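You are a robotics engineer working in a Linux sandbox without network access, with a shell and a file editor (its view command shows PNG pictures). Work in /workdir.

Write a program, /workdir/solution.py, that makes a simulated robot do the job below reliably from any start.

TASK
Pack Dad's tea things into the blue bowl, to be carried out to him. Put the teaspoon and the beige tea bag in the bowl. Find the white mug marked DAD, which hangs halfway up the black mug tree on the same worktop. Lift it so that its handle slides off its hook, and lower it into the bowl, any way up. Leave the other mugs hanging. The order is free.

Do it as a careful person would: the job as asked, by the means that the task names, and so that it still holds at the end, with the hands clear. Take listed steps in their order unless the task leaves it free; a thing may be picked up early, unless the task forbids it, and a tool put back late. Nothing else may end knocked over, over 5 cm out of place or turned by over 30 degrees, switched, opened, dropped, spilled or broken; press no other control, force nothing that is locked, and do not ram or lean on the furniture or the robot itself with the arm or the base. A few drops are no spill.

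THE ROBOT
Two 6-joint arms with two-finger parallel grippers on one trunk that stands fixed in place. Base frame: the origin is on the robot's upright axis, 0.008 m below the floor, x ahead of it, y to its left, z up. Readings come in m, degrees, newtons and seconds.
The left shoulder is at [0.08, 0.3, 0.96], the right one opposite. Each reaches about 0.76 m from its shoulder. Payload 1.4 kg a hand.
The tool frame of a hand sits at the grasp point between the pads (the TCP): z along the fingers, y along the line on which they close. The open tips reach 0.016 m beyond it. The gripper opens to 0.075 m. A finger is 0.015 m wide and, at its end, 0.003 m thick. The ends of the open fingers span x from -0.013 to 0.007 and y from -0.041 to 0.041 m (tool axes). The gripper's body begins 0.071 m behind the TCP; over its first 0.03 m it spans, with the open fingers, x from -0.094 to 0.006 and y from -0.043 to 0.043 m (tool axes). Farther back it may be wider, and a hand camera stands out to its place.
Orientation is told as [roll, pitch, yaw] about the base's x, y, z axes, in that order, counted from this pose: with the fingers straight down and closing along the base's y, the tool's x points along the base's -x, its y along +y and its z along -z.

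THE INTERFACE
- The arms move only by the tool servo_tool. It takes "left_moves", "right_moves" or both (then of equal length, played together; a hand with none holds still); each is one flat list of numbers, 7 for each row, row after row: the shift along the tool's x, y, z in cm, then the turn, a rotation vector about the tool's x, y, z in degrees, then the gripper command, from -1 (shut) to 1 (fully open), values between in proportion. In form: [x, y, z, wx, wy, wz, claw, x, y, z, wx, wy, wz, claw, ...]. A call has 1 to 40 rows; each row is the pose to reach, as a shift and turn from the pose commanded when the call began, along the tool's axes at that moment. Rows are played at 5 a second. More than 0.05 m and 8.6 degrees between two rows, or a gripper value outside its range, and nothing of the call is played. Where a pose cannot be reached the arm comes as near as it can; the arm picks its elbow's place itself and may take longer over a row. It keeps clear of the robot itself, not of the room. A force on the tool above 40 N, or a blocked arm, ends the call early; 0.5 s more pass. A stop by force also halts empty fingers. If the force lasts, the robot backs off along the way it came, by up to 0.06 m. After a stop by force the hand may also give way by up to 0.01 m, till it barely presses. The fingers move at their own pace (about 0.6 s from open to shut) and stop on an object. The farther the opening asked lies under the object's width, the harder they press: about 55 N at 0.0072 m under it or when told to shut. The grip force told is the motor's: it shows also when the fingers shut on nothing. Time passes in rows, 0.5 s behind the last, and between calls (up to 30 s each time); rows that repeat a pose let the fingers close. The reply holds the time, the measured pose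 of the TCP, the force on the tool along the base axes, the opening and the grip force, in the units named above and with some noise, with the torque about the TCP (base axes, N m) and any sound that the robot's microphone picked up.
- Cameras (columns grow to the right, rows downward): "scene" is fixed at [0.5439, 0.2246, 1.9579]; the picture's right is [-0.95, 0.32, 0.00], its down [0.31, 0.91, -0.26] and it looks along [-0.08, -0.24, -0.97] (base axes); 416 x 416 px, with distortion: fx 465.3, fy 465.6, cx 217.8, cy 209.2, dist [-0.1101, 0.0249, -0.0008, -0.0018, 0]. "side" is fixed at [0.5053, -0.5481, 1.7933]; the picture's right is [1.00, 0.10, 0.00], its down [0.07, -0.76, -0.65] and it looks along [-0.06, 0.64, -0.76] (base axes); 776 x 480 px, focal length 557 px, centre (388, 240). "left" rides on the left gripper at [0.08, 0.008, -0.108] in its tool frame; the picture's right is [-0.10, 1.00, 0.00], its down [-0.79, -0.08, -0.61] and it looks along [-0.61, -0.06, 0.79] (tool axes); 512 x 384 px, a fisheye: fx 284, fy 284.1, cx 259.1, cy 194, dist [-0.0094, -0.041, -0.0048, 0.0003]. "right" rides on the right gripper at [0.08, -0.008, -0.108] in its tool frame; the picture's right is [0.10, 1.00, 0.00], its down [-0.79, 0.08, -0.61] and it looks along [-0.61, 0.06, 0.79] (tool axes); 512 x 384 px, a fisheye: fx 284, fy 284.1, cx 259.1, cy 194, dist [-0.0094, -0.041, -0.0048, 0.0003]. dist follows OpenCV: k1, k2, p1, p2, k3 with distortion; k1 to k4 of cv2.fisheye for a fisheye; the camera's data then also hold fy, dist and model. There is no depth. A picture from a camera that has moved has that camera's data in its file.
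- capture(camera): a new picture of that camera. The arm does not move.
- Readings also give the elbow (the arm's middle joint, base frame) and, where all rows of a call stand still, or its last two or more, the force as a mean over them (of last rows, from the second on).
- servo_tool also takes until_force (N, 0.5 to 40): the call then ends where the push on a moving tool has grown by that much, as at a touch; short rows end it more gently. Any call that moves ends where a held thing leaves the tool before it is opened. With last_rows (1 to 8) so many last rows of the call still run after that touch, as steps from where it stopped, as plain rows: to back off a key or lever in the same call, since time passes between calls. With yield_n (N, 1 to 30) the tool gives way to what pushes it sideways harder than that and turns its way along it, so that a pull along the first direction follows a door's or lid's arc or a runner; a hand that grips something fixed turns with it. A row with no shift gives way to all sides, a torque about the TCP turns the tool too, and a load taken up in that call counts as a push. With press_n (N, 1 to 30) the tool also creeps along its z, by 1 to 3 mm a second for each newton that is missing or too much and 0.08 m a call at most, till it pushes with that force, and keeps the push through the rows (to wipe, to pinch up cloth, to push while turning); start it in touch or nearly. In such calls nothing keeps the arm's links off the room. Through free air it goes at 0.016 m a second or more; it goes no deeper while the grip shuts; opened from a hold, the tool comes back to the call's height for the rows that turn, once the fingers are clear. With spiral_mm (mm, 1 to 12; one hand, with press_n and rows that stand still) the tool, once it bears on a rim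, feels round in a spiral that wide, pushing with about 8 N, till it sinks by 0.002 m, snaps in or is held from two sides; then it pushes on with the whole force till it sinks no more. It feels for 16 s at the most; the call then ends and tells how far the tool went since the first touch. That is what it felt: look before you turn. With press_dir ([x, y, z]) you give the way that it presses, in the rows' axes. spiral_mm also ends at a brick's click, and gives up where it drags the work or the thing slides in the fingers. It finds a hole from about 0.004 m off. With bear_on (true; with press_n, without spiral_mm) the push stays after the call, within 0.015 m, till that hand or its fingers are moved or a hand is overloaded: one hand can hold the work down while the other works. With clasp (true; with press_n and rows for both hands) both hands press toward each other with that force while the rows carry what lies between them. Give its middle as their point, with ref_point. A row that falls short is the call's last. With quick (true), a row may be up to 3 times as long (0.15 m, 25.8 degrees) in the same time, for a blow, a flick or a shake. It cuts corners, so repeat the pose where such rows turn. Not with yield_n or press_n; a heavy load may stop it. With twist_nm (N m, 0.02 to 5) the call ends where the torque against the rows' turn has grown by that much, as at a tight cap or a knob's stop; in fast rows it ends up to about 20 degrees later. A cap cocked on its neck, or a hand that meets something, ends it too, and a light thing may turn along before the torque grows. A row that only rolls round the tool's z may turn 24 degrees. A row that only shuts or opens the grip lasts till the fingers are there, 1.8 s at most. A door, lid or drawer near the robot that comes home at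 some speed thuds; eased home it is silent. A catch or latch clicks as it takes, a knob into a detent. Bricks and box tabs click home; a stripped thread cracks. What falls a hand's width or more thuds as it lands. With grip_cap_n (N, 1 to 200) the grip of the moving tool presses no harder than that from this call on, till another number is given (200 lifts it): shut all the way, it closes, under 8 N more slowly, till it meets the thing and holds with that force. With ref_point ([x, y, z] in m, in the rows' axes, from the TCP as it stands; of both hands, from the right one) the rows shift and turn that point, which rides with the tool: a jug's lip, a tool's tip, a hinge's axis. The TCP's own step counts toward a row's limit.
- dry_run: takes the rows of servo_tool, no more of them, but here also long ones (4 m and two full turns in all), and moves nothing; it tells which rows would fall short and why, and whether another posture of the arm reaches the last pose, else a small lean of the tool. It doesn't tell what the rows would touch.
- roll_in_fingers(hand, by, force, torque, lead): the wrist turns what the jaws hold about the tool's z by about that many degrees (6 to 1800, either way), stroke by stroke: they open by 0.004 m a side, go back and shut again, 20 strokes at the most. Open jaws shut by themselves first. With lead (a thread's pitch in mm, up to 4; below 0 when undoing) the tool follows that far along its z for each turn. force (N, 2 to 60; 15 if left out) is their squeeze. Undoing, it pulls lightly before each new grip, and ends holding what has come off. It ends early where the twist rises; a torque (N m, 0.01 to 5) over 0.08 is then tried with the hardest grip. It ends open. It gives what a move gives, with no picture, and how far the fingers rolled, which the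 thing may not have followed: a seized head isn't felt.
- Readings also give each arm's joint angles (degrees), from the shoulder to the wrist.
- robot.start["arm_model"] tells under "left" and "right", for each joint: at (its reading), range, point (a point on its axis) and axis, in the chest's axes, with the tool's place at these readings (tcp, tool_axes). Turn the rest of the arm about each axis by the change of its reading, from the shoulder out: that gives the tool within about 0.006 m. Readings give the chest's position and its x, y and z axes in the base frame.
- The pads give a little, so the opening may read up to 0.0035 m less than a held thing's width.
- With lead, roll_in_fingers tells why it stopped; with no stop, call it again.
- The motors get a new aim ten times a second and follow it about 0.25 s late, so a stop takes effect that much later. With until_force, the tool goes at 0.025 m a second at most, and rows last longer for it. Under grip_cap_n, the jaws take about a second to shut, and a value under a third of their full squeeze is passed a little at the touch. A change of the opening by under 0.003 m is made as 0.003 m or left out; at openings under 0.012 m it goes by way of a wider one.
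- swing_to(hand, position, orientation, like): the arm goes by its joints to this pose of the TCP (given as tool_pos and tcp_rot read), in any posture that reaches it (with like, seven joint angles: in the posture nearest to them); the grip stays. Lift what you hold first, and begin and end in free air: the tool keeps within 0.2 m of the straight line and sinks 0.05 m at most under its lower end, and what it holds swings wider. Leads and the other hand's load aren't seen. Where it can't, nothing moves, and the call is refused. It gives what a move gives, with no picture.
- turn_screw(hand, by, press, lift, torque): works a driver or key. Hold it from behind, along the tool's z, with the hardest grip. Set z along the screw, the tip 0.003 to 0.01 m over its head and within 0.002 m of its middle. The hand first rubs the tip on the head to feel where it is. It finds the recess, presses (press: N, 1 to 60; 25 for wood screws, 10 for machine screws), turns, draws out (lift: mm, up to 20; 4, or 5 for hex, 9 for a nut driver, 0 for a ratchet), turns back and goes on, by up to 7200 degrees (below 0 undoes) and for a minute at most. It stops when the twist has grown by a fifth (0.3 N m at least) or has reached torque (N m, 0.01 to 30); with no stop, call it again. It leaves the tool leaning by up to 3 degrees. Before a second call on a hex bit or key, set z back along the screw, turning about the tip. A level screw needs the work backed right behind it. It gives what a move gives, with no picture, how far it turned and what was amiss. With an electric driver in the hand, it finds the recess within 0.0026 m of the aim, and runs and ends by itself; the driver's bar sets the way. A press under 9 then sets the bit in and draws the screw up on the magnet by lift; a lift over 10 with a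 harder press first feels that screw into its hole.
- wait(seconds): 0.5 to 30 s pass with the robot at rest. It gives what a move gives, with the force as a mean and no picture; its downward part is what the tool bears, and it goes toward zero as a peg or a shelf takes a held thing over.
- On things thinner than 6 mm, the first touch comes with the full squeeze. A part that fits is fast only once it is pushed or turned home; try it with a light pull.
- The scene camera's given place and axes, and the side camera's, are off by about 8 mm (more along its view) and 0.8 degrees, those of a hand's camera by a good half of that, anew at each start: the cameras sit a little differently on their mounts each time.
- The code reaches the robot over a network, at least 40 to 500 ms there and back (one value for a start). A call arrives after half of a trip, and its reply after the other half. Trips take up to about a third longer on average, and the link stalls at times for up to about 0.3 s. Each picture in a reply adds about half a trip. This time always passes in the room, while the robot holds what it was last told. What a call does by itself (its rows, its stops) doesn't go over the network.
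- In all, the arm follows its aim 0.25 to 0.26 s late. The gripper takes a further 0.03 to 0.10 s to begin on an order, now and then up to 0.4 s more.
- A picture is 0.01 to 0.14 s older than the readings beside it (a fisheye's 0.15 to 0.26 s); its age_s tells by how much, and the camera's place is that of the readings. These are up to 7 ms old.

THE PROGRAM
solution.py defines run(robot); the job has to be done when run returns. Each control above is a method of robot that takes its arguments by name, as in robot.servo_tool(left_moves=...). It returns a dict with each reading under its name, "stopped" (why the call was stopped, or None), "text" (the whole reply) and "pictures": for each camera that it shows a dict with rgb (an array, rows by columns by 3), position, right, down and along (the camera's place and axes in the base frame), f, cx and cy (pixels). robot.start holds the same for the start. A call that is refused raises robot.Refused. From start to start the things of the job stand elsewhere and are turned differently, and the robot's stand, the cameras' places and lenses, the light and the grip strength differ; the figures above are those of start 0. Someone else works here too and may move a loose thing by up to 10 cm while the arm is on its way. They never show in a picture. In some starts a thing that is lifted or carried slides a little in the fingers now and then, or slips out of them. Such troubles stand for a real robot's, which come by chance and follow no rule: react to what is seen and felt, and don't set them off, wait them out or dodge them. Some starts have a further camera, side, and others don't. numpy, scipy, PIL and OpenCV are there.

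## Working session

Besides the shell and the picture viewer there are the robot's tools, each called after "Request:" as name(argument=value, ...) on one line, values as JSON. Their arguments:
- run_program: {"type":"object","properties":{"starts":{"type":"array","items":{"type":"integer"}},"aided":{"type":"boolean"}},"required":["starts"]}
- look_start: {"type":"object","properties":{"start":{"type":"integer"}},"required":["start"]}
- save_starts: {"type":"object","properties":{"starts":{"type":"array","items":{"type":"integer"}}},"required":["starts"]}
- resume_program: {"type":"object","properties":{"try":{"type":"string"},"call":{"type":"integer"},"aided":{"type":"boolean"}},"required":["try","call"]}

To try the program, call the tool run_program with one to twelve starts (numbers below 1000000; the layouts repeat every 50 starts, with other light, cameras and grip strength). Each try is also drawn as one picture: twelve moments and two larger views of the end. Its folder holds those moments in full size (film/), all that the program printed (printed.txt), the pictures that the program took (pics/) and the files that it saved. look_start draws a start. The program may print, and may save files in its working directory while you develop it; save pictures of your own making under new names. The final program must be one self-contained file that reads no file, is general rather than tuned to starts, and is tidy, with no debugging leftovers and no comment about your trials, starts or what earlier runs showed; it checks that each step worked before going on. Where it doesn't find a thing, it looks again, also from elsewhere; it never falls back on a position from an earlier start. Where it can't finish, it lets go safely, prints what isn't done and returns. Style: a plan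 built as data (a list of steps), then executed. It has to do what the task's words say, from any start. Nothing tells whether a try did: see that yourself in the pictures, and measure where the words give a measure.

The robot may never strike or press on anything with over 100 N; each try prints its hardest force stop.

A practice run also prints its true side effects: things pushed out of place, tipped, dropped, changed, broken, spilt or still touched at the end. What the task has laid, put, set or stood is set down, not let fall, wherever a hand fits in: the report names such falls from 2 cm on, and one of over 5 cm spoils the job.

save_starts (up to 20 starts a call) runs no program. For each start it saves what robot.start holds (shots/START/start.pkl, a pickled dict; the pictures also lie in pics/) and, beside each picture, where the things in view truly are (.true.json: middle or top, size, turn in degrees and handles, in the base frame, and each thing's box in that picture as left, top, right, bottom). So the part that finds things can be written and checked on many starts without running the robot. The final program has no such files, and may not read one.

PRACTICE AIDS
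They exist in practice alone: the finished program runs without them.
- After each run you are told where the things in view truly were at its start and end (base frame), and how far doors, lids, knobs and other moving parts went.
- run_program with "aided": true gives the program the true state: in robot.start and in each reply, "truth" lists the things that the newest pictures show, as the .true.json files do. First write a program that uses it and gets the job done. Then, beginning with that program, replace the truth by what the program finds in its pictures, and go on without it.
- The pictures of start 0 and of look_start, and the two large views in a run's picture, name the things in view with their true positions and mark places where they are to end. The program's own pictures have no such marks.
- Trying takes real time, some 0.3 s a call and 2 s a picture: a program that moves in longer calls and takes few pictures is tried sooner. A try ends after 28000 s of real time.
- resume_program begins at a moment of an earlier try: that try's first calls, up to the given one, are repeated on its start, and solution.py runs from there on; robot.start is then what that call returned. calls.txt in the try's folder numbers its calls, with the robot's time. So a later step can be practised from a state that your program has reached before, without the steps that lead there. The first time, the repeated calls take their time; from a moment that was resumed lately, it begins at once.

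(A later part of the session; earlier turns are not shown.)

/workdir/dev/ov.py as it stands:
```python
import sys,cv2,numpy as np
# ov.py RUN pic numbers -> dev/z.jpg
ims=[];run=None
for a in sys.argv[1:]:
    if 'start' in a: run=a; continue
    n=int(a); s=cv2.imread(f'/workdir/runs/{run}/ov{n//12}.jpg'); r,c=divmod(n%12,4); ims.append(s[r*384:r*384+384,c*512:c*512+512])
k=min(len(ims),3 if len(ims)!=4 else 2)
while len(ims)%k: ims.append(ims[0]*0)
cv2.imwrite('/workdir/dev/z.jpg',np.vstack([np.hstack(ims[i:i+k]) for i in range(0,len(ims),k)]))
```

View /workdir/runs/022_start110/film.png

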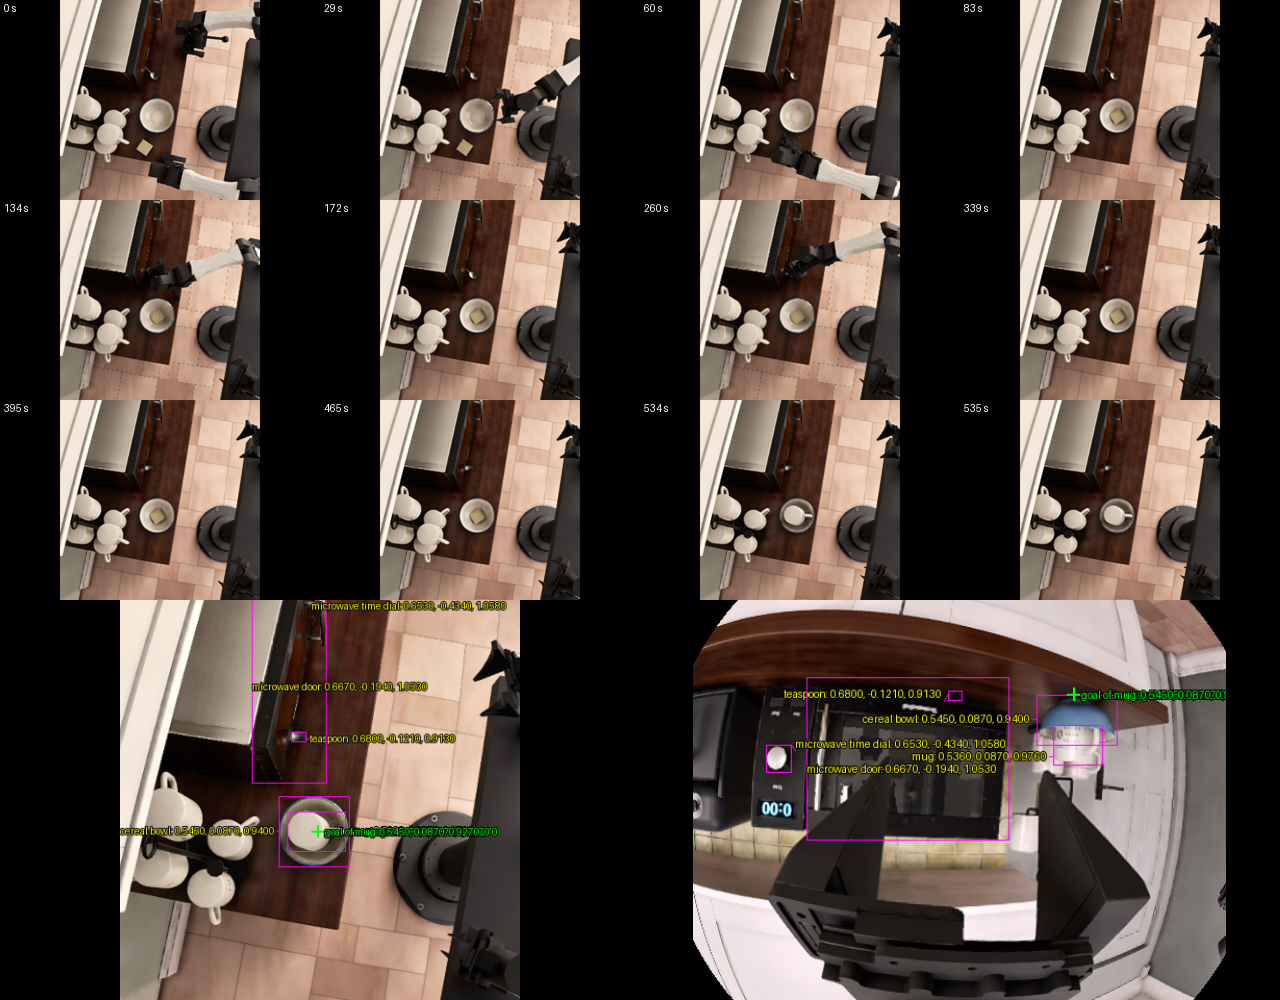

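```bash
cd /workdir && cat runs/022_start110/detail.txt | cut -c1-220 | head -150; cat src/z_debug.py; cat dev/lg.py
```

```text
> find_worktop None
> survey None
     c2 l n20 at [0.264 0.245 0.206] miss [1 0 0] 0.2 b [0. 0. 0.] F [0 0 2] w 0.075 g 0
  pic0 c3 left bowl+0.82/1.0 tree+0.84/0.9 room+1.00/0.8 bag+1.00/1.0 spoon.0.52/0.6 |  dad [0. 0.]
     c4 r n19 at [ 0.264 -0.245  0.213] miss [ 2  0 -4] 1.0 b [0. 0. 0.] F [ 1 -1  0] w 0.075 g 0
  pic1 c5 right bowl+0.84/1.0 tree+0.92/0.4 room+0.92/1.0 bag+0.87/0.6 spoon+0.86/0.5 |  dad [0. 0.]
     c6 l n15 at [0.51  0.119 0.159] miss [1 0 3] 0.7 b [0. 0. 0.] F [-5  3 -3] w 0.075 g 0
  pic2 c7 left bowl+0.82/0.8 tree+0.68/0.7 room+1.00/0.3 bag+1.00/0.7 spoon+0.84/0.6 |  dad [0. 0.]
     c8 l n15 at [0.265 0.244 0.206] miss [ 1  1 -1] 0.6 b [0. 0. 0.] F [1 1 3] w 0.075 g 0
     c9 r n19 at [0.465 0.073 0.146] miss [0 0 1] 0.2 b [0. 0. 0.] F [-3 -4 -2] w 0.075 g 0
  pic3 c10 right bowl+0.90/0.9 tree+0.59/0.9 room+1.00/0.4 bag+0.97/0.7 |  dad [0.54 0.  ]
     c11 r n19 at [ 0.264 -0.246  0.209] miss [ 1  1 -2] 0.6 b [0. 0. 0.] F [2 0 1] w 0.075 g 0
  pic4 c12 scene bowl+0.91/1.0 tree+0.86/0.9 room+0.96/1.0 bag+1.00/1.0 spoon+1.00/0.6 |  dad [0.54 0.  ]
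> locate tea bag
  pic5 c13 scene bowl+0.88/1.0 tree+0.86/0.9 room+0.96/1.0 bag+1.00/1.0 spoon+1.00/0.6 |  dad [0.54 0.  ]
> reach tea bag
     c14 l n15 at [0.518 0.233 0.101] miss [0 0 2] 0.1 b [0. 0. 0.] F [-9  0 -4] w 0.075 g 0
  pic6 c15 left bowl+0.73/0.8 tree+0.74/0.5 room+0.98/0.6 bag+1.00/1.0 spoon.0.00/0.3 |  dad [0.54 0.  ]
     c16 l n4 at [0.558 0.232 0.061] miss [ 3 -1  2] 0.7 b [0. 0. 0.] F [-7 -1 -2] w 0.075 g 0
  pic7 c17 left bowl+0.74/0.6 tree.0.78/0.2 room+1.00/0.5 bag+1.00/1.0 spoon.0.00/0.4 |  dad [0.54 0.  ]
     c18 l n8 at [0.573 0.227 0.027] miss [ 2 -2  2] 0.7 b [0. 0. 0.] F [-2  1  0] w 0.075 g 0
     c19 l n2 at [0.574 0.223 0.028] miss [0 2 1] 0.4 b [-0.1 -0.1 -0.2] F [-1  1 -1] w 0.075 g 0
  pic8 c20 left bowl.1.00/0.2 room+1.00/0.3 bag+0.96/1.0 spoon.0.96/1.0 |  dad [0.54 0.  ]
     c21 l n2 at [0.575 0.224 0.027] miss [ 0  0 -3] 0.4 b [-0.1 -0.2 -0. ] F [1 0 2] w 0.075 g 0
     c22 l n2 at [0.574 0.224 0.02 ] miss [1 1 1] 0.3 b [-0.1 -0.2 -0. ] F [-3  0  0] w 0.075 g 0
     c23 l n2 at [0.574 0.224 0.019] miss [ 0  1 -1] 0.5 b [-0.1 -0.2 -0. ] F [1 1 1] w 0.075 g 0
     c24 l n2 at [0.575 0.224 0.017] miss [ 0  0 -2] 0.4 b [-0.1 -0.2 -0. ] F [1 1 4] w 0.075 g 0
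     c25 l n2 at [0.575 0.224 0.017] miss [ 0  0 -5] 0.5 b [-0.1 -0.2 -0. ] F [2 0 4] w 0.075 g 0
> take tea bag
     c27 l n1 at [0.577 0.224 0.017] miss [0 0 0] 0.0 b [-0.1 -0.2 -0. ] F [0 1 3] w 0.0442 g 5
     c28 l n8 at [0.562 0.228 0.063] miss [0 2 0] 0.5 b [-0.1 -0.2 -0. ] F [ 0 -2 -3] w 0.0442 g 5
> carry tea bag
  pic9 c29 scene bowl+0.88/1.0 tree+0.89/0.9 room+0.93/0.8 spoon+1.00/0.7 |  dad [0.54 0.  ]
     c30 l n9 at [0.555 0.226 0.094] miss [ 0 -1  0] 0.3 b [ 0.1 -0.4  0.3] F [-6 -1 -3] w 0.0442 g 5
  pic10 c31 left bowl+0.71/0.8 tree+0.63/0.5 room+1.00/0.7 spoon.0.00/0.3 |  dad [0.54 0.34]
> set_down tea bag
     c32 l n14 at [0.555 0.075 0.053] miss [0 0 1] 0.4 b [ 0.1 -0.4  0.3] F [ 7 -2  2] w 0.0442 g 6
     c33 l n2 at [0.555 0.075 0.053] miss [0 0 1] 0.4 b [ 0.1 -0.4  0.3] F [ 6 -1  1] w 0.0442 g 4
  pic11 c34 left bowl+0.58/0.9 tree+0.70/0.3 room+1.00/0.3 |  dad [0.54 0.34]
     c35 l n8 at [0.554 0.076 0.031] miss [ 1 -1 -1] 0.2 b [-0.3  0.2 -0.2] F [ 2 -1  0] w 0.0442 g 5
     c36 l n1 at [0.554 0.075 0.031] miss [0 0 0] 0.0 b [ 0.  -0.2  0. ] F [1 0 0] w 0.0622 g 0
     c37 l n10 at [0.539 0.09  0.096] miss [0 0 2] 0.4 b [ 0.  -0.2  0. ] F [ 0 -1 -1] w 0.0622 g 0
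> confirm tea bag
     c38 l n21 at [0.263 0.246 0.212] miss [ 2 -1 -2] 0.4 b [-0.  -0.2  0.1] F [0 2 3] w 0.0622 g 0
  pic12 c39 scene bowl+0.86/1.0 tree+0.85/0.9 room+0.97/1.0 spoon+1.00/0.7 |  dad [0.54 0.34]
  pic13 c40 scene bowl+0.86/1.0 tree+0.88/0.9 room+0.97/1.0 spoon+1.00/0.7 |  dad [0.54 0.34]
> locate teaspoon
  pic14 c41 scene bowl+0.84/1.0 tree+0.88/0.9 room+0.97/1.0 spoon+1.00/0.7 |  dad [0.54 0.34]
> reach teaspoon
     c42 r n21 at [ 0.547 -0.114  0.1  ] miss [-1 -1  1] 0.3 b [0. 0. 0.] F [-5 -4 -3] w 0.046 g 0
  pic15 c43 right bowl+0.88/0.3 spoon+0.71/0.6 |  dad [0.54 0.34]
     c44 r n5 at [ 0.579 -0.097  0.062] miss [-1  0 -2] 0.4 b [0. 0. 0.] F [-5 -6 -2] w 0.046 g 0
  pic16 c45 right bowl.1.00/0.2 spoon+0.90/0.7 |  dad [0.54 0.34]
     c46 r n8 at [ 0.594 -0.108  0.03 ] miss [0 0 1] 0.3 b [0. 0. 0.] F [0 0 2] w 0.046 g 0
  pic17 c47 right spoon+0.72/0.7 |  dad [0.54 0.34]
     c48 r n2 at [ 0.593 -0.11   0.018] miss [1 1 8] 1.0 b [-0.2  0.2 -0.3] F [2 1 1] w 0.046 g 0
     c49 r n2 at [ 0.593 -0.109  0.017] miss [0 1 6] 0.9 b [-0.2  0.2 -0.3] F [5 4 3] w 0.046 g 0
     c50 r n2 at [ 0.593 -0.109  0.017] miss [0 1 4] 0.9 b [-0.2  0.2 -0.3] F [5 6 6] w 0.046 g 1
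     c51 r n2 at [ 0.593 -0.109  0.016] miss [0 1 1] 1.1 b [-0.2  0.2 -0.3] F [6 7 6] w 0.046 g 0
     c52 r n2 at [ 0.593 -0.109  0.016] miss [ 0  1 -2] 0.9 b [-0.2  0.2 -0.3] F [4 6 5] w 0.046 g 0
     c53 r n2 at [ 0.593 -0.109  0.016] miss [ 0  1 -5] 1.2 b [-0.2  0.2 -0.3] F [5 5 6] w 0.046 g 1
     c54 r n2 at [ 0.593 -0.109  0.016] miss [ 0  0 -8] 1.3 b [-0.2  0.2 -0.3] F [4 6 7] w 0.046 g 1
     c55 r n2 at [ 0.593 -0.109  0.016] miss [  0   1 -10] 1.3 b [-0.2  0.2 -0.3] F [1 4 7] w 0.046 g 0
     c56 r n2 at [ 0.593 -0.109  0.016] miss [  0   0 -13] 1.7 b [-0.2  0.2 -0.3] F [4 6 8] w 0.046 g 0
> take teaspoon
     c58 r n1 at [ 0.595 -0.109  0.014] miss [0 0 0] 0.0 b [-0.2  0.2 -0.3] F [-2 -1  4] w 0.0213 g 30
     c59 r n8 at [ 0.57  -0.101  0.04 ] miss [ 7  3 19] 3.6 b [-0.2  0.2 -0.3] F [-1 -2 -6] w 0.021 g 30
     c60 r n4 at [ 0.571 -0.101  0.048] miss [ 6  2 12] 2.9 b [-0.7 -0.6 -0.7] F [ 0 -2 -5] w 0.021 g 29
     c61 r n3 at [ 0.571 -0.101  0.049] miss [ 6  2 10] 2.5 b [-1.1 -0.9 -1.6] F [-3 -4 -6] w 0.021 g 29
     c62 r n3 at [ 0.57  -0.101  0.052] miss [6 3 7] 2.6 b [-1.5 -0.9 -2.5] F [-3 -3 -6] w 0.021 g 29
     c63 r n3 at [ 0.57  -0.1    0.052] miss [7 2 8] 2.6 b [-1.9 -0.5 -2.5] F [ 3  1 -4] w 0.021 g 29
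     c64 r n3 at [ 0.569 -0.102  0.052] miss [7 4 8] 2.5 b [-2.3 -0.3 -2.5] F [-2 -1 -5] w 0.021 g 30
     c65 r n2 at [ 0.568 -0.104  0.051] miss [1 2 1] 0.7 b [0. 0. 0.] F [4 4 1] w 0.021 g 29
Trying to put the teaspoon in the bowl: the hand does not get to its place
     c66 r n1 at [ 0.568 -0.104  0.051] miss [0 0 0] 0.0 b [0. 0. 0.] F [5 4 2] w 0.021 g 28
     c67 r n8 at [ 0.59  -0.108  0.036] miss [ 3  0 -5] 0.7 b [0. 0. 0.] F [-6 -1  1] w 0.021 g 28
     c68 r n2 at [ 0.593 -0.108  0.034] miss [ 0  0 -1] 0.4 b [ 0.4 -0.1 -0.4] F [-7 -2  1] w 0.021 g 28
     c69 r n2 at [ 0.593 -0.108  0.034] miss [ 0  0 -4] 0.5 b [ 0.4 -0.1 -0.4] F [-4 -1  3] w 0.021 g 28
     c70 r n2 at [ 0.595 -0.108  0.033] miss [-2  0 -6] 0.8 b [ 0.4 -0.1 -0.4] F [-1  0  3] w 0.021 g 29
     c71 r n2 at [ 0.598 -0.108  0.031] miss [-5 -1 -7] 1.6 b [ 0.4 -0.1 -0.4] F [-1  2  2] w 0.021 g 29
     c72 r n2 at [ 0.599 -0.107  0.03 ] miss [-6 -1 -9] 2.2 b [ 0.4 -0.1 -0.4] F [0 1 4] w 0.021 g 28
     c73 r n2 at [ 0.601 -0.108  0.029] miss [ -8  -1 -11] 2.5 b [ 0.4 -0.1 -0.4] F [0 2 4] w 0.021 g 28
     c74 r n2 at [ 0.602 -0.107  0.027] miss [ -8  -1 -12] 2.8 b [ 0.4 -0.1 -0.4] F [1 2 5] w 0.021 g 28
     c75 r n2 at [ 0.602 -0.107  0.023] miss [ -9  -2 -11] 3.0 b [ 0.4 -0.1 -0.4] F [-3  0  2] w 0.021 g 28
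     c76 r n2 at [ 0.602 -0.107  0.022] miss [ -9  -2 -13] 3.0 b [ 0.4 -0.1 -0.4] F [0 1 4] w 0.021 g 28
     c77 r n1 at [ 0.601 -0.107  0.016] miss [0 0 0] 0.0 b [ 0.4 -0.1 -0.4] F [-1  1  4] w 0.039 g 0
     c78 r n10 at [ 0.577 -0.091  0.072] miss [-3  0  7] 0.4 b [ 0.4 -0.1 -0.4] F [ 1 -1 -2] w 0.039 g 0
     c79 r n1 at [ 0.577 -0.091  0.072] miss [0 0 0] 0.0 b [-0.1  0.  -0.2] F [ 0  0 -2] w 0.039 g 0
> locate teaspoon
     c80 r n25 at [ 0.265 -0.245  0.21 ] miss [ 1  0 -2] 0.7 b [-0.1  0.  -0.1] F [1 2 2] w 0.039 g 0
  pic18 c81 scene bowl+0.86/1.0 tree+0.87/0.9 room+0.97/1.0 spoon+1.00/0.6 |  dad [0.54 0.34]
> reach teaspoon
     c82 r n20 at [ 0.542 -0.118  0.104] miss [-2  0  0] 0.3 b [-0.  0. -0.] F [-5 -4 -1] w 0.046 g 0
  pic19 c83 right bowl.0.94/0.2 spoon+0.67/0.6 |  dad [0.54 0.34]
Trying to put the teaspoon in the bowl: the teaspoon lies otherwise than the grip was planned for
     c84 r n1 at [ 0.54  -0.119  0.103] miss [0 0 0] 0.0 b [-0.  0. -0.] F [-5 -4 -3] w 0.046 g 0
> locate teaspoon
     c85 r n20 at [ 0.263 -0.246  0.208] miss [2 1 0] 0.3 b [-0.  0. -0.] F [0 0 1] w 0.046 g 0
  pic20 c86 scene bowl+0.86/1.0 tree+0.87/0.9 room+0.97/1.0 spoon+1.00/0.6 |  dad [0.54 0.34]
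> reach teaspoon
     c87 r n18 at [ 0.543 -0.119  0.097] miss [-1  0  1] 0.1 b [-0.  0. -0.] F [-5 -3 -2] w 0.046 g 0
  pic21 c88 right bowl+0.87/0.3 tree+0.60/0.4 spoon+0.63/0.6 |  dad [0.54 0.34]
Trying to put the teaspoon in the bowl: the teaspoon lies otherwise than the grip was planned for
     c89 r n1 at [ 0.543 -0.121  0.097] miss [0 0 0] 0.0 b [-0.  0. -0.] F [-4 -2 -2] w 0.046 g 0
> locate teaspoon
     c90 r n17 at [ 0.264 -0.246  0.209] miss [ 2  1 -1] 0.4 b [-0.  0. -0.] F [0 2 2] w 0.046 g 0
  pic22 c91 scene bowl+0.88/1.0 tree+0.87/0.9 room+0.97/1.0 spoon+1.00/0.6 |  dad [0.54 0.34]
> reach teaspoon
     c92 r n17 at [ 0.539 -0.129  0.097] miss [0 1 1] 0.2 b [-0.  0. -0.] F [-5 -3 -2] w 0.046 g 0
  pic23 c93 right bowl+0.82/0.5 tree+0.52/0.7 spoon.0.57/0.6 |  dad [0.78 0.34]
     c94 r n5 at [ 0.578 -0.113  0.058] miss [-1  2  0] 0.3 b [-0.  0. -0.] F [-9 -7 -2] w 0.046 g 0
  pic24 c95 right bowl+0.91/0.4 tree+0.51/0.4 spoon.0.57/0.6 |  dad [0.82 0.34]
     c96 r n8 at [ 0.598 -0.114  0.032] miss [-2 -1 -3] 0.6 b [-0.  0. -0.] F [-2 -1  0] w 0.046 g 0
     c97 r n2 at [ 0.594 -0.116  0.023] miss [2 2 6] 0.7 b [0.1 0.2 0.1] F [-2 -2  0] w 0.046 g 0
     c98 r n3 at [ 0.595 -0.115  0.028] miss [1 1 1] 0.4 b [ 0.  -0.4  0.3] F [-4 -1 -2] w 0.046 g 0
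  pic25 c99 right bowl+0.90/0.4 tree+0.48/0.3 |  dad [0.82 0.34]
     c100 r n2 at [ 0.598 -0.114  0.024] miss [-2  0 -1] 0.5 b [ 0.  -0.5  0.3] F [0 0 1] w 0.046 g 0
     c101 r n2 at [ 0.598 -0.114  0.021] miss [-2 -1 -1] 0.5 b [ 0.  -0.5  0.3] F [-1  0  2] w 0.046 g 0
     c102 r n2 at [ 0.597 -0.114  0.017] miss [-1  0 -1] 0.5 b [ 0.  -0.5  0.3] F [0 0 2] w 0.046 g 0
     c103 r n2 at [ 0.598 -0.114  0.017] miss [-2 -1 -4] 0.7 b [ 0.  -0.5  0.3] F [0 0 1] w 0.046 g 0
     c104 r n2 at [ 0.598 -0.114  0.017] miss [-2 -1 -6] 0.7 b [ 0.  -0.5  0.3] F [0 1 4] w 0.046 g 0
     c105 r n2 at [ 0.598 -0.114  0.017] miss [-2 -1 -9] 0.6 b [ 0.  -0.5  0.3] F [-1  0  3] w 0.0457 g 0
     c106 r n2 at [ 0.598 -0.114  0.017] miss [ -2  -1 -12] 0.7 b [ 0.  -0.5  0.3] F [0 1 6] w 0.0457 g 0
> take teaspoon
     c108 r n1 at [ 0.601 -0.112  0.015] miss [0 0 0] 0.0 b [ 0.  -0.5  0.3] F [-4 -2  3] w 0.021 g 30
     c109 r n8 at [ 0.571 -0.113  0.038] miss [ 6  2 20] 3.8 b [ 0.  -0.5  0.3] F [ 3  0 -5] w 0.021 g 29
     c110 r n4 at [ 0.571 -0.113  0.045] miss [ 7  1 13] 2.8 b [-1.  -0.4 -1.1] F [ 6  3 -2] w 0.021 g 30
     c111 r n3 at [ 0.571 -0.114  0.046] miss [ 6  3 12] 2.5 b [-1.5 -0.5 -2.2] F [ 9  6 -3] w 0.021 g 30
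     c112 r n3 at [ 0.571 -0.114  0.046] miss [ 6  2 12] 2.5 b [-1.9 -0.8 -2.5] F [ 1  0 -7] w 0.021 g 29
     c113 r n3 at [ 0.571 -0.113  0.046] miss [ 6  2 12] 2.6 b [-2.2 -1.2 -2.5] F [ 0 -1 -8] w 0.021 g 30
     c114 r n3 at [ 0.571 -0.114  0.046] miss [ 7  2 12] 2.5 b [-2.5 -1.4 -2.5] F [ 1 -1 -9] w 0.021 g 29
     c115 r n2 at [ 0.57  -0.113  0.044] miss [1 0 2] 0.4 b [0. 0. 0.] F [5 3 0] w 0.021 g 30
Trying to put the teaspoon in the bowl: the hand does not get to its place
     c116 r n1 at [ 0.57  -0.113  0.044] miss [0 0 0] 0.0 b [0. 0. 0.] F [5 3 0] w 0.021 g 29
     c117 r n7 at [ 0.598 -0.115  0.031] miss [-2  0 -3] 0.3 b [0. 0. 0.] F [-2 -1  0] w 0.021 g 29
     c118 r n2 at [ 0.599 -0.114  0.03 ] miss [-2 -1 -1] 0.8 b [-0.   0.3 -0.1] F [-1  0  2] w 0.021 g 29
     c119 r n2 at [ 0.599 -0.113  0.029] miss [-3 -1 -3] 1.1 b [-0.   0.3 -0.1] F [-1  0  1] w 0.021 g 29
     c120 r n2 at [ 0.6   -0.113  0.028] miss [-3 -1 -6] 1.2 b [-0.   0.3 -0.1] F [0 1 3] w 0.021 g 29
     c121 r n2 at [ 0.601 -0.112  0.026] miss [-5 -2 -7] 1.7 b [-0.   0.3 -0.1] F [5 2 3] w 0.021 g 29
     c122 r n2 at [ 0.601 -0.112  0.025] miss [-5 -2 -9] 1.9 b [-0.   0.3 -0.1] F [ 0 -1  2] w 0.021 g 29
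     c123 r n2 at [ 0.601 -0.113  0.022] miss [-5 -2 -9] 2.1 b [-0.   0.3 -0.1] F [0 1 2] w 0.0208 g 29
     c124 r n2 at [ 0.602 -0.113  0.02 ] miss [ -5  -1 -10] 2.1 b [-0.   0.3 -0.1] F [0 1 3] w 0.0208 g 29
     c125 r n2 at [ 0.602 -0.113  0.016] miss [-5 -1 -8] 1.8 b [-0.   0.3 -0.1] F [-5 -2  3] w 0.0208 g 29
     c126 r n2 at [ 0.603 -0.113  0.015] miss [ -7  -2 -10] 2.4 b [-0.   0.3 -0.1] F [2 0 4] w 0.0208 g 29
     c127 r n1 at [ 0.603 -0.113  0.017] miss [0 0 0] 0.0 b [-0.   0.3 -0.1] F [-2 -1  0] w 0.0387 g 0
     c128 r n10 at [ 0.568 -0.11   0.075] miss [5 2 4] 3.1 b [-0.   0.3 -0.1] F [ 2  0 -1] w 0.0387 g 0
     c129 r n1 at [ 0.568 -0.11   0.075] miss [0 0 0] 0.0 b [ 1.8 -2.5  2.5] F [ 2  0 -1] w 0.0387 g 0
> locate teaspoon
     c130 r n18 at [ 0.252 -0.245  0.189] miss [14  0 19] 3.2 b [ 0.9 -1.2  1.2] F [1 2 2] w 0.0387 g 0
  pic26 c131 scene bowl+0.84/1.0 tree+0.87/0.9 room+0.97/1.0 spoon+1.00/0.5 |  dad [0.82 0.34]


# ---- debugging wrapper
import pickle, traceback, time
np.set_printoptions(precision=3, suppress=True, linewidth=200)
_run = run; _SKIP = ()
class _Rec:
    def __init__(s, r): s.r = r; s.start = r.start; s.Refused = r.Refused; s.log = []; s.truth = None; s.n = 0
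    def __getattr__(s, k):
        def f(**kw):
            L = getattr(s.r, k)(**kw); s.log.append((k, kw, L)); s.n += 1
            if k == 'capture': s.truth = L.get('truth')
            if L.get('stopped'): _p('   STOP', L['stopped'])
            if 'sound' in L['text'] or 'heard' in L['text']: print([l for l in L['text'].split('\n') if 'sound' in l or 'heard' in l])
            return L
        return f
_ims = []
def _overlay(w, view):
    im = np.ascontiguousarray((np.clip(view.image, 0, 1.1) ** .7 / 1.07 * 255).astype('uint8'))
    for n in w.anchor:
        pose = inv(w.eye(view)) @ w.pose(n); o, s = w.outliner(view, n)(pose)
        for q in view.pixels(place(pose, o[s, 0]))[::2]: cv2.circle(im, tuple(int(round(c)) for c in q), 1, (255, 0, 0), -1)
    return cv2.resize(im, (512, 384))
def _wrap(cls, name, after=None, before=None):
    f = getattr(cls, name)
    def g(self, *a, **k):
        if before: before(self, *a, **k)
        r = f(self, *a, **k)
        if after: after(self, r, *a, **k)
        return r
    g.__name__ = name; setattr(cls, name, g)
_tr = []
_om = View.match
def _m(self, *a, **k):
    r = _om(self, *a, **k); self.lastm = r; return r
View.match = _m
_wrap(World, 'track', lambda w, r, v, n: v.lastm.share > .2 and _tr.append(f"{n.replace('tea','').strip()}{ {True:'+',False:'X',None:'.'}[r]}{v.lastm.support:.2f}/{v.lastm.share:.1f}"))
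_out = []; _short = []
def _p(*a): _out.append(' '.join(str(x) for x in a))
_print = print
def print(*a): _p(*a); _short.append(f"c{_rob[0].n} " + ' '.join(str(x) for x in a)[-150:].replace('Trying to ','').replace('; the commanded pose is now the measured one','').replace('put the ','').replace(' in the bowl:',':'))
_rob = []
def _st(j, r, v, wanted):
    w = j.world; s = ''; e0 = 0
    for n, k in (('bowl', 'cereal bowl'), ('tea bag',) * 2, ('teaspoon',) * 2, ('mug',) * 2):
        T = [t for t in getattr(j.robot, 'truth', None) or [] if t['name'] == k]
        if T and n in w.anchor:
            p = place(w.pose(n), np.array({'bowl': (0, 0, .0305), 'mug': (.0185, 0, .046)}.get(n, (0, 0, .0035))))[0]
            e = min((p - t['centre'] for t in T), key=length); s += f" {n[-4:]}{(e*1000).round().astype(int).tolist()}".replace(', ', ',')
    _p(f"  pic{len(_ims)} c{j.robot.n} {v.camera}", *_tr, '|', s, f'dad {j.likeness[:2].round(2)}' if len(w.hooks) == 5 else ''); _tr.clear()
    im = _overlay(w, v); cv2.putText(im, f'{len(_ims)} c{j.robot.n}', (4, 378), 0, .6, (255, 255, 0), 2); _ims.append(im)
    _states[j.robot.n] = dict(eye=w.eye(v), poses={n: w.pose(n) for n in [*w.anchor, *SIDES]}, bearer=dict(w.bearer), width=dict(w.width), mount=dict(w.mount))
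_states = {}
_wrap(Job, 'study', _st)
def _snd(a, r, aims, *k):
    L = a.robot.log[-1][2]; h = a.side
    _p(f"     c{a.robot.n} {h[0]} n{len(aims)} at {origin(a.tool())-Z*a.world.height()} miss {((origin(aims[-1])-origin(a.tool()))*1000).round().astype(int)} {apart(aims[-1],a.tool())[1]:.1f} b {a.bias[1:4].round(1)} F {np.round(L[h+'_wrist_force']).astype(int)} w {L[h+'_width']} g {L[h+'_gripper_force']:.0f}")
_wrap(Arm, 'follow', _snd)
_wrap(Arm, 'jaws', lambda a, r, *k: _snd(a, r, [a.tool()]))
_wrap(Arm, 'lower', lambda a, r, *k, **kw: _info.append(f'gap{r*1000:.0f}'))
_info = []
def _bh2(j, r): _info.append(f"chg{np.mean(np.abs(j.inside - j.contents).max(1) > 0.1):.2f}")
_wrap(Job, 'bowl_has_more', _bh2)
_FAULT = {}
_tv = Arm.travel
def _travel(a, goal, stop_short=0.0):
    load = a.world.borne_by(a.side)
    if load and load[0] in _FAULT:
        _tv(a, goal, _FAULT.pop(load[0])); a.jaws(min(.075, a.world.width[a.side] + .03)); a.opening = 0; raise Setback('FAULT')
    _tv(a, goal, stop_short)
Arm.travel = _travel
def _act(f):
    def g(j, n):
        if n in _SKIP: return
        _p('>', f.__name__, n); r = f(j, n)
        if f.__name__ == 'take': _info.append(f"{n[-3:]}:{j.arm.side[0]} t{np.degrees(np.arccos(-j.grip.at[2,2])):.0f} l{np.degrees(np.arcsin(j.grip.at[2,1])):.0f} s{apart(j.gripped, j.grip.at @ j.grip.hold)[1]:.0f} w{j.world.width[j.arm.side]*1000:.0f}")
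        if f.__name__ == 'read_mugs': _info.append(f"dad{j.likeness[:2].round(2)}")
        return r
    return g
PLAN = [s._replace(actions=[(k, _act(f)) for k, f in s.actions]) for s in PLAN]
def run(robot):
    rec = _Rec(robot); _rob[:] = [rec]
    try: _run(rec)
    except Exception: _p(traceback.format_exc()); _short.append(traceback.format_exc()[-700:])
    finally:
        pickle.dump((robot.start, rec.log), open('log.pkl', 'wb')); pickle.dump(_states, open('states.pkl', 'wb')); open('detail.txt', 'w').write('\n'.join(_out) + '\n')
        ims = _ims + [np.zeros((384, 512, 3), 'uint8')] * (-len(_ims) % 12)
        for k in range(0, len(ims), 12): cv2.imwrite(f'ov{k//12}.jpg', np.vstack([np.hstack(ims[i:i + 4]) for i in range(k, k + 12, 4)])[..., ::-1])
        _print('\n'.join(_short + [' '.join(_info)]))
import pickle,sys,numpy as np
st,log=pickle.load(open(f'/workdir/runs/{sys.argv[1]}/log.pkl','rb'))
for a in sys.argv[2:]:
    k,kw,L=log[int(a)-1]; print(a,k,{x:(np.round(np.reshape(y,(-1,7))[-1],1) if 'moves' in x else y) for x,y in kw.items()}); print('\n'.join(l for l in L['text'].split('\n') if not l.startswith(('chest','left_' if 'right_moves' in kw else 'right_'))))
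```

```bash
cd /workdir && cat src/f_planning.py; cd dev; python3 ov.py 022_start110 1 15 16 17 19 24
```

```text
# ---------------------------------------------------------------------------------- planning

# The jaws' opening before and width after shutting; the thing's pose in the tool's axes; and the
# tool's poses: where it shuts, where it comes from, and by which way it leaves.
Grip = namedtuple("Grip", "opening width hold at hover way_out")

# Ways to pinch a flat thing: spots along it and across the jaws, turns, and the skew and lean that cost 1.
Pinch = namedtuple("Pinch", "opening width cost spots offsets turns skew lean")
PINCHES = {"tea bag": [Pinch(FULL_OPENING, 0.046, 0, [0], (-0.012, 0, 0.012), (0, 90, 180, 270), 6, 2),
                       Pinch(0.064, 0.046, 2, [0], (-0.022, -0.012, 0, 0.02), (0, 90, 180, 270), 3, 2)],
           "teaspoon": [Pinch(0.046, 0.025, 0, [0.044], [0], (0, 180), 18, 4),
                        Pinch(0.026, 0.007, 0.7, (-0.058, -0.04, -0.02, 0), [0], (0, 180), 7, 2)]}

SKIN = {
    "tea bag": BAG,
    "teaspoon": np.vstack([SPOON_HEAD[::3], [(0.044, 0, 0), (0.055, 0, 0.002)],
                           np.linspace((-0.064, 0, 0), (0.024, 0, 0), 23)]),
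    "mug": np.vstack([lathe([(MUG_RADIUS, 0)], 24), lathe([(0.0393, 0.046), (0.038, 0.09)], 12),
                      MUG_HANDLE + X * HANDLE_RADIUS])}
MIDDLE = {"tea bag": 0.003 * Z, "teaspoon": 0.003 * Z, "mug": MUG_MIDDLE}
SLACK = 0.018       # by how much the jaws open to let go
FINGERTIP = np.array([0.001, 0, 0.014])
HOOK_LIFT, OVER_RIM, SPOON_ROOM = 0.108, 0.065, 0.011
BOWL_INSIDE = np.array([(0, 0.009), (0.032, 0.009), (0.045, 0.013), (0.053, 0.018), (0.062, 0.031),
                        (0.067, 0.046), (0.071, BOWL_HEIGHT)])


def short_of(wanted, value, scale):
    return (np.maximum(wanted - value, 0) / scale) ** 2


def reach_cost(side, tools):
    room = joint_room(joints_for(side, tools))
    return np.where(room > 0, short_of(12, room, 10), np.inf)


def clearance(world, side, q, carried, skip=()):
    centres, radii = arm_balls(side, q, carried)
    return (world.distance(centres, (side, *skip)) - radii).min(-1)


def crowding(world, side, tools, opening, skip, load=np.zeros((0, 3))):
    """The cost of tool poses for how near they come to anything; fingers and load may touch what is in skip."""
    fingers = world.distance(place(tools, np.vstack([finger_balls(opening)[:, :3], load])), (side, *skip)).min(-1)
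    rest = clearance(world, side, joints_for(side, tools), HAND_BALLS, world.borne_by(side))
    cost = short_of(0.012, fingers, 0.007) + short_of(0.02, rest, 0.01)
    return np.where((fingers > 0.001) & (rest > 0.003), cost, np.inf)


def blindness(world, side, tools, targets, skip=()):
    """The cost of tool poses for how near anything comes to the camera's line of sight."""
    line = np.linspace(targets, origin(tools @ world.mount[side]), 30)[4:]
    return short_of(0.012, world.distance(line, (side, "worktop", *skip)).min(0), 0.006)


def from_edge(world, points):
    """How far points lie inside the worktop's edges."""
    spot = place(inv(world.pose("room")), points)
    return np.minimum(spot[..., 0], -spot[..., 1])


def cheapest(costs, further_cost, count=1, batch=60, limit=3000):
    """The indices and totals of the cheapest entries, once further_cost(indices) is added."""
    order = np.argsort(costs)[:min(limit, np.isfinite(costs).sum())]
    totals = np.full(len(costs), np.inf)
    for first in range(0, len(order), batch):
        if (totals < costs[order[first]]).sum() >= count:
            break
        chosen = order[first:first + batch]
        totals[chosen] = costs[chosen] + further_cost(chosen)
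    best = np.argsort(totals)[:min(count, np.isfinite(totals).sum())]
    return best, totals[best]


def pinches(world, name, pinch):
    """Grips from above on a flat thing, the fingertips on the worktop, and their costs."""
    spot, offset, turn, skew, lean, tilt = combinations(pinch.spots, pinch.offsets, pinch.turns, np.linspace(-2.5, 2.5, 7),
                                                        np.linspace(-3, 3, 7), np.arange(-50, 76, 5.0))
    site = along(X, spot) @ about(Z, turn) @ along(X, offset)
    stance = about(X, lean * pinch.lean) @ about(Y, -tilt) @ FINGERS_DOWN @ shift(-FINGERTIP)
    fingers = finger_balls(pinch.opening)[:, :3]
    stance = along(Z, -place(stance, fingers)[..., 2].min(-1)) @ stance
    tools = levelled(world.pose(name)) @ site @ about(Z, skew * pinch.skew) @ stance
    costs = pinch.cost + short_of(0, spot, 0.035) + (offset / 0.015) ** 2 + 0.5 * skew**2 + lean**2 + (tilt / 45) ** 2
    tips = place(tools, FINGERTIP + np.outer((-0.5, 0.5), pinch.opening * Y))
    costs += 3 * (from_edge(world, tips).min(1) < 0.003)
    costs += short_of(tilt, 50, 7)      # the camera would see the thing edge-on
    hover = shift(0.025 * (Z - tools[:, :3, 2])) @ tools
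    return Grip(pinch.opening, pinch.width, inv(site @ stance), tools, hover, hover[:, None]), costs


def handle_grips(world):
    """Grips on the handle of the hanging mug, with the way up and off the hook, and their costs."""
    dip, skew = combinations(np.arange(-10, 41, 5.0), (-10, 0, 10))
    pose = world.pose("mug")
    stance = shift((0.0715, 0, 0.042)) @ about(Z, 180 + skew) @ about(Y, dip - 90) @ FINGERS_DOWN @ shift((0.008, 0, 0.008))
    tools = pose @ stance
    outward = unit(pose[:3, 0] * (1, 1, 0))
    way = [0.008 * outward + 0.025 * Z, 0.012 * outward + HOOK_LIFT * Z, 0.09 * outward + HOOK_LIFT * Z]
    return (Grip(0.04, 0.012, inv(stance), tools, tools @ along(Z, -0.06), shift(way) @ tools[:, None]),
            (skew / 6) ** 2 + (dip / 50) ** 2)


def placings(name):
    """Poses for a thing in the bowl, before they are brought down onto it."""
    turns = np.arange(0, 360, 15)
    if name == "tea bag":
        turn, pitch, roll, x, y = combinations(turns, *[np.arange(-30, 31, 10)] * 2, *[(-0.01, 0, 0.01)] * 2)
    elif name == "teaspoon":
        turn, pitch, roll, x, y = combinations(turns, (19, 26, 33), np.arange(-45, 46, 15),
                                               (-0.03, -0.022, -0.014), (-0.027, -0.015, 0.015, 0.027))
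    else:
        turn, pitch, roll, x, y = combinations(turns, np.arange(-60, 8, 7.5), (-20, -10, 0, 10, 20),
                                               np.arange(-0.024, 0.007, 0.006), np.arange(-0.018, 0.019, 0.006))
    return about(Z, turn) @ shift(np.c_[x, y, 0 * x]) @ about(Y, pitch) @ about(X, roll) @ shift(-MIDDLE[name])


def depth_in_bowl(points, spoon=None):
    """How far each point, in the bowl's axes, lies under its inner surface or under a spoon in it."""
    depth = np.interp(length(points[..., :2]), *BOWL_INSIDE.T) - points[..., 2]
    if spoon is not None:
        x, y, z = np.moveaxis(place(inv(levelled(spoon)), points), -1, 0)
        over = (np.abs(x) < 0.065 * length(spoon[:2, 0])) & (np.abs(y) < SPOON_ROOM)
        depth = np.maximum(depth, np.where(over, 0.003 + x * spoon[2, 0] / length(spoon[:2, 0]) - z, -1))
    return depth


def settled(spoon):
    """The pose in which a spoon rests at that spot of the bowl."""
    poses = levelled(spoon) @ about(Y, np.arange(-10, 41, 2))
    poses = along(Z, depth_in_bowl(place(poses, SKIN["teaspoon"])).max(-1)) @ poses
    return poses[poses[:, 2, 3].argmin()]


def choose_placing(world, side, name, hold, width):
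    """The tool pose that leaves a thing, held at the pose hold, lowest in the bowl, and its cost."""
    bowl = shift(origin(world.pose("bowl")))
    spoon = settled(inv(bowl) @ world.pose("teaspoon")) if world.bearer.get("teaspoon") == "bowl" else None
    poses = placings(name)
    poses = poses[np.isfinite(reach_cost(side, bowl @ along(Z, 0.05) @ poses @ inv(hold)))]
    fingers = place(inv(hold), finger_balls(width + SLACK)[:, :3])
    rest = depth_in_bowl(place(poses, SKIN[name]), spoon).max(-1)
    raised = np.maximum(rest, depth_in_bowl(place(poses, fingers), spoon).max(-1) + 0.002)
    poses = along(Z, raised) @ poses
    off_centre, height = radial(place(poses, MIDDLE[name][None])[:, 0]).T
    tools = bowl @ poses @ inv(hold)
    above = along(Z, OVER_RIM) @ tools
    costs = (height + raised - rest) / 0.007 + short_of(off_centre, 0.038, 0.006)
    costs += reach_cost(side, tools) + reach_cost(side, above)
    if name == "teaspoon":      # it is least in the mug's way along the bowl's side, its head low
        aside = np.abs(origin(inv(levelled(poses)))[:, 1])
        costs += place(poses, SPOON_SPINE)[:, 1, 2] / 0.005 + short_of(0.027, aside, 0.006)

    def further(i):
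        skip = ("bowl", name, *world.borne_by("bowl"))
        return sum(crowding(world, side, t[i], width + SLACK, skip, place(hold, SKIN[name])) for t in (tools, above))

    best, totals = cheapest(costs, further, limit=900)
    return (tools[best[0]], totals[0]) if len(best) else (None, np.inf)


def choose_approach(world, side, name, above):
    """A tool pose level with the one above the bowl, the held thing beside the bowl and the bowl in view."""
    bowl, tool = origin(world.pose("bowl")), world.tool(side)
    load = place(inv(tool) @ world.pose(name), SKIN[name])
    ways = lathe([(0, 0), (0.12, 0), (0.15, 0), (0.18, 0)], 24)
    tools = shift(ways) @ above
    points = place(tools, load)
    ahead = unit(origin(inv(tools @ world.mount[side]) @ shift(bowl)))[:, 2]
    costs = (reach_cost(side, tools) + apart(tools, tool)[0] / 0.05 + short_of(0.85, ahead, 0.15)
             + short_of(0.11, length((points - bowl)[..., :2]).min(1), 0.018)
             + short_of(0.04, from_edge(world, points), 0.009).mean(1))
    for part in (0.35, 0.7, 1):
        costs += crowding(world, side, shift(part * ways) @ above, world.width[side], [name], load)
    return tools[costs.argmin()]


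def choose_grip(world, name, failed):
    """The hand and grip that are the safest to take and to set down in the bowl; failed holds count against."""
    kinds = [handle_grips(world)] if name == "mug" else [pinches(world, name, pinch) for pinch in PINCHES[name]]
    best, lowest = None, np.inf
    for (grips, costs), side in product(kinds, SIDES):
        def further(i):
            tools = np.array([grips.at[i], grips.hover[i]])
            load = place(np.array([grips.at[i], grips.way_out[i, -1]]) @ grips.hold[i], SKIN[name])
            return (crowding(world, side, tools, grips.opening, (name, "worktop")).sum(0)
                    + short_of(0.004, world.distance(load, (name, "worktop", side)).min((0, 2)), 0.004)
                    + blindness(world, side, grips.at[i], origin(grips.at[i]), [name]))

        costs = costs + reach_cost(side, grips.at) + reach_cost(side, grips.hover) + reach_cost(side, grips.way_out).max(1)
        for hold in failed:
            distance, angle = apart(inv(grips.hold), inv(hold))
            costs += (distance < 0.02) * (0.4 + short_of(20, angle, 25))
        tried = []
        for i, cost in zip(*cheapest(costs, further, count=120)):
            if len(tried) < 8 and all(apart(tool, grips.at[i])[1] > 12 for tool in tried):
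                tried.append(grips.at[i])
                cost += choose_placing(world, side, name, grips.hold[i], grips.width)[1] / 2
                if cost < lowest:
                    best, lowest = (side, Grip(*grips[:2], *(poses[i] for poses in grips[2:]))), cost
    if best is None:
        raise Setback(f"found no safe grip on the {name}")
    return best


def choose_retreat(world, side, distance):
    """A tool pose up and back from the present one."""
    tool = world.tool(side)
    upward, part = combinations(np.linspace(0, 1, 5), (1, 0.7, 0.4))
    ways = distance * part[:, None] * unit(np.outer(upward, Z) - np.outer(1 - upward, tool[:3, 2]))
    tools = shift(np.multiply.outer((0.25, 0.5, 1), ways)) @ tool
    room = clearance(world, side, joints_for(side, tools), np.vstack([HAND_BALLS, finger_balls(world.width[side])]), SKIN)
    costs = short_of(0.012, room, 0.006).sum(0) + reach_cost(side, tools[-1]) + 4 * (upward - 0.5) ** 2 - 4 * part
    return tools[-1, costs.argmin()] if np.isfinite(costs.min()) else tool


def choose_viewpoint(world, side, target, facing, avoid, margin):
    """A tool pose from which the hand's camera sees the target, if it can from the way it is facing."""
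    bearing = np.degrees(np.arctan2(*(target - SHOULDER * (1, SIDES[side], 1))[1::-1]))
    swing, tilt, roll, away = combinations(np.arange(-60, 61, 15), np.arange(20, 101, 10), (-45, 0, 45),
                                           (0.2, 0.25, 0.3, 0.37, 0.45, 0.55))
    spot = origin(world.mount[side]) + np.outer(away, unit(np.array([-0.33, 0, 0.94])))
    tools = shift(target) @ about(Z, bearing + swing) @ about(Y, -tilt) @ FINGERS_DOWN @ about(Z, roll) @ shift(-spot)
    eyes = origin(tools @ world.mount[side])
    costs = (reach_cost(side, tools) + (away / 0.25) ** 2 + (roll / 60) ** 2 + (swing / 70) ** 2
             + 5 * (1 - unit(eyes - target) @ facing))
    for eye in avoid:
        costs += short_of(0.15, length(eyes - eye), 0.05)

    def further(i):
        carried = np.vstack([HAND_BALLS, finger_balls(FULL_OPENING)])
        room = clearance(world, side, joints_for(side, tools[i]), carried)
        return np.where(room > margin, blindness(world, side, tools[i], target), np.inf)

    best, totals = cheapest(costs, further)
    return (tools[best[0]], totals[0]) if len(best) else (None, np.inf)


def choose_route(world, side, goal, carried):
    """Joint angles along a smooth, clear way to the goal; a load is kept over the worktop."""
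    start, end = world.joints(side), joints_for(side, goal)
    if joint_room(end) < -4:
        raise Setback("the pose is out of reach")
    load = world.borne_by(side)
    ends = clearance(world, side, np.array([start, end]), carried, load)

    def route(bends, count):
        s = np.linspace(0, 1, count)[:, None]
        return start + s * (end - start) + np.sin(np.pi * s * (1, 2, 3)) @ bends

    def judge(q):
        tcp = origin(links(side, q)[-1])
        gone = np.c_[np.zeros(len(q)), np.cumsum(length(np.diff(tcp, axis=1)) + length(np.diff(q, axis=1)) / 1500, 1)]
        wanted = np.minimum(0.035, np.minimum(ends[0] + 0.3 * gone, ends[1] + 0.3 * (gone[:, -1:] - gone)))
        room = clearance(world, side, q, carried, load)
        cost = short_of(wanted, room, 0.006) + short_of(min(0, joint_room(start)), joint_room(q), 2)
        rise = [tcp[:, [k], 2] + 1.2 * length((tcp - tcp[:, [k]])[..., :2]) for k in (0, -1)]
        cost += short_of(np.minimum(np.minimum(*rise), world.height() + 0.11), tcp[..., 2], 0.025)
        if load:
            cost += short_of(0.04, from_edge(world, tcp), 0.04)
        return 4 * gone[:, -1] + cost.mean(1), room.min(1)

    rng = np.random.default_rng()
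    bends = np.zeros((3, 6))
    size = np.clip(length(end - start) / 4, 4, 25)
    for scale in size * np.geomspace(1, 0.1, 14):
        trials = bends + scale * rng.normal(size=(40, 3, 6)) * [[1], [0.4], [0.2]] * np.linspace(0, 1, 40)[:, None, None]
        bends = trials[np.argmin(judge(route(trials, 20))[0])]
    q = route(bends, 100)
    if judge(q[None])[1][0] < min(0.008, ends.min() - 0.003):
        raise Setback("found no clear way for the arm")
    return q
```

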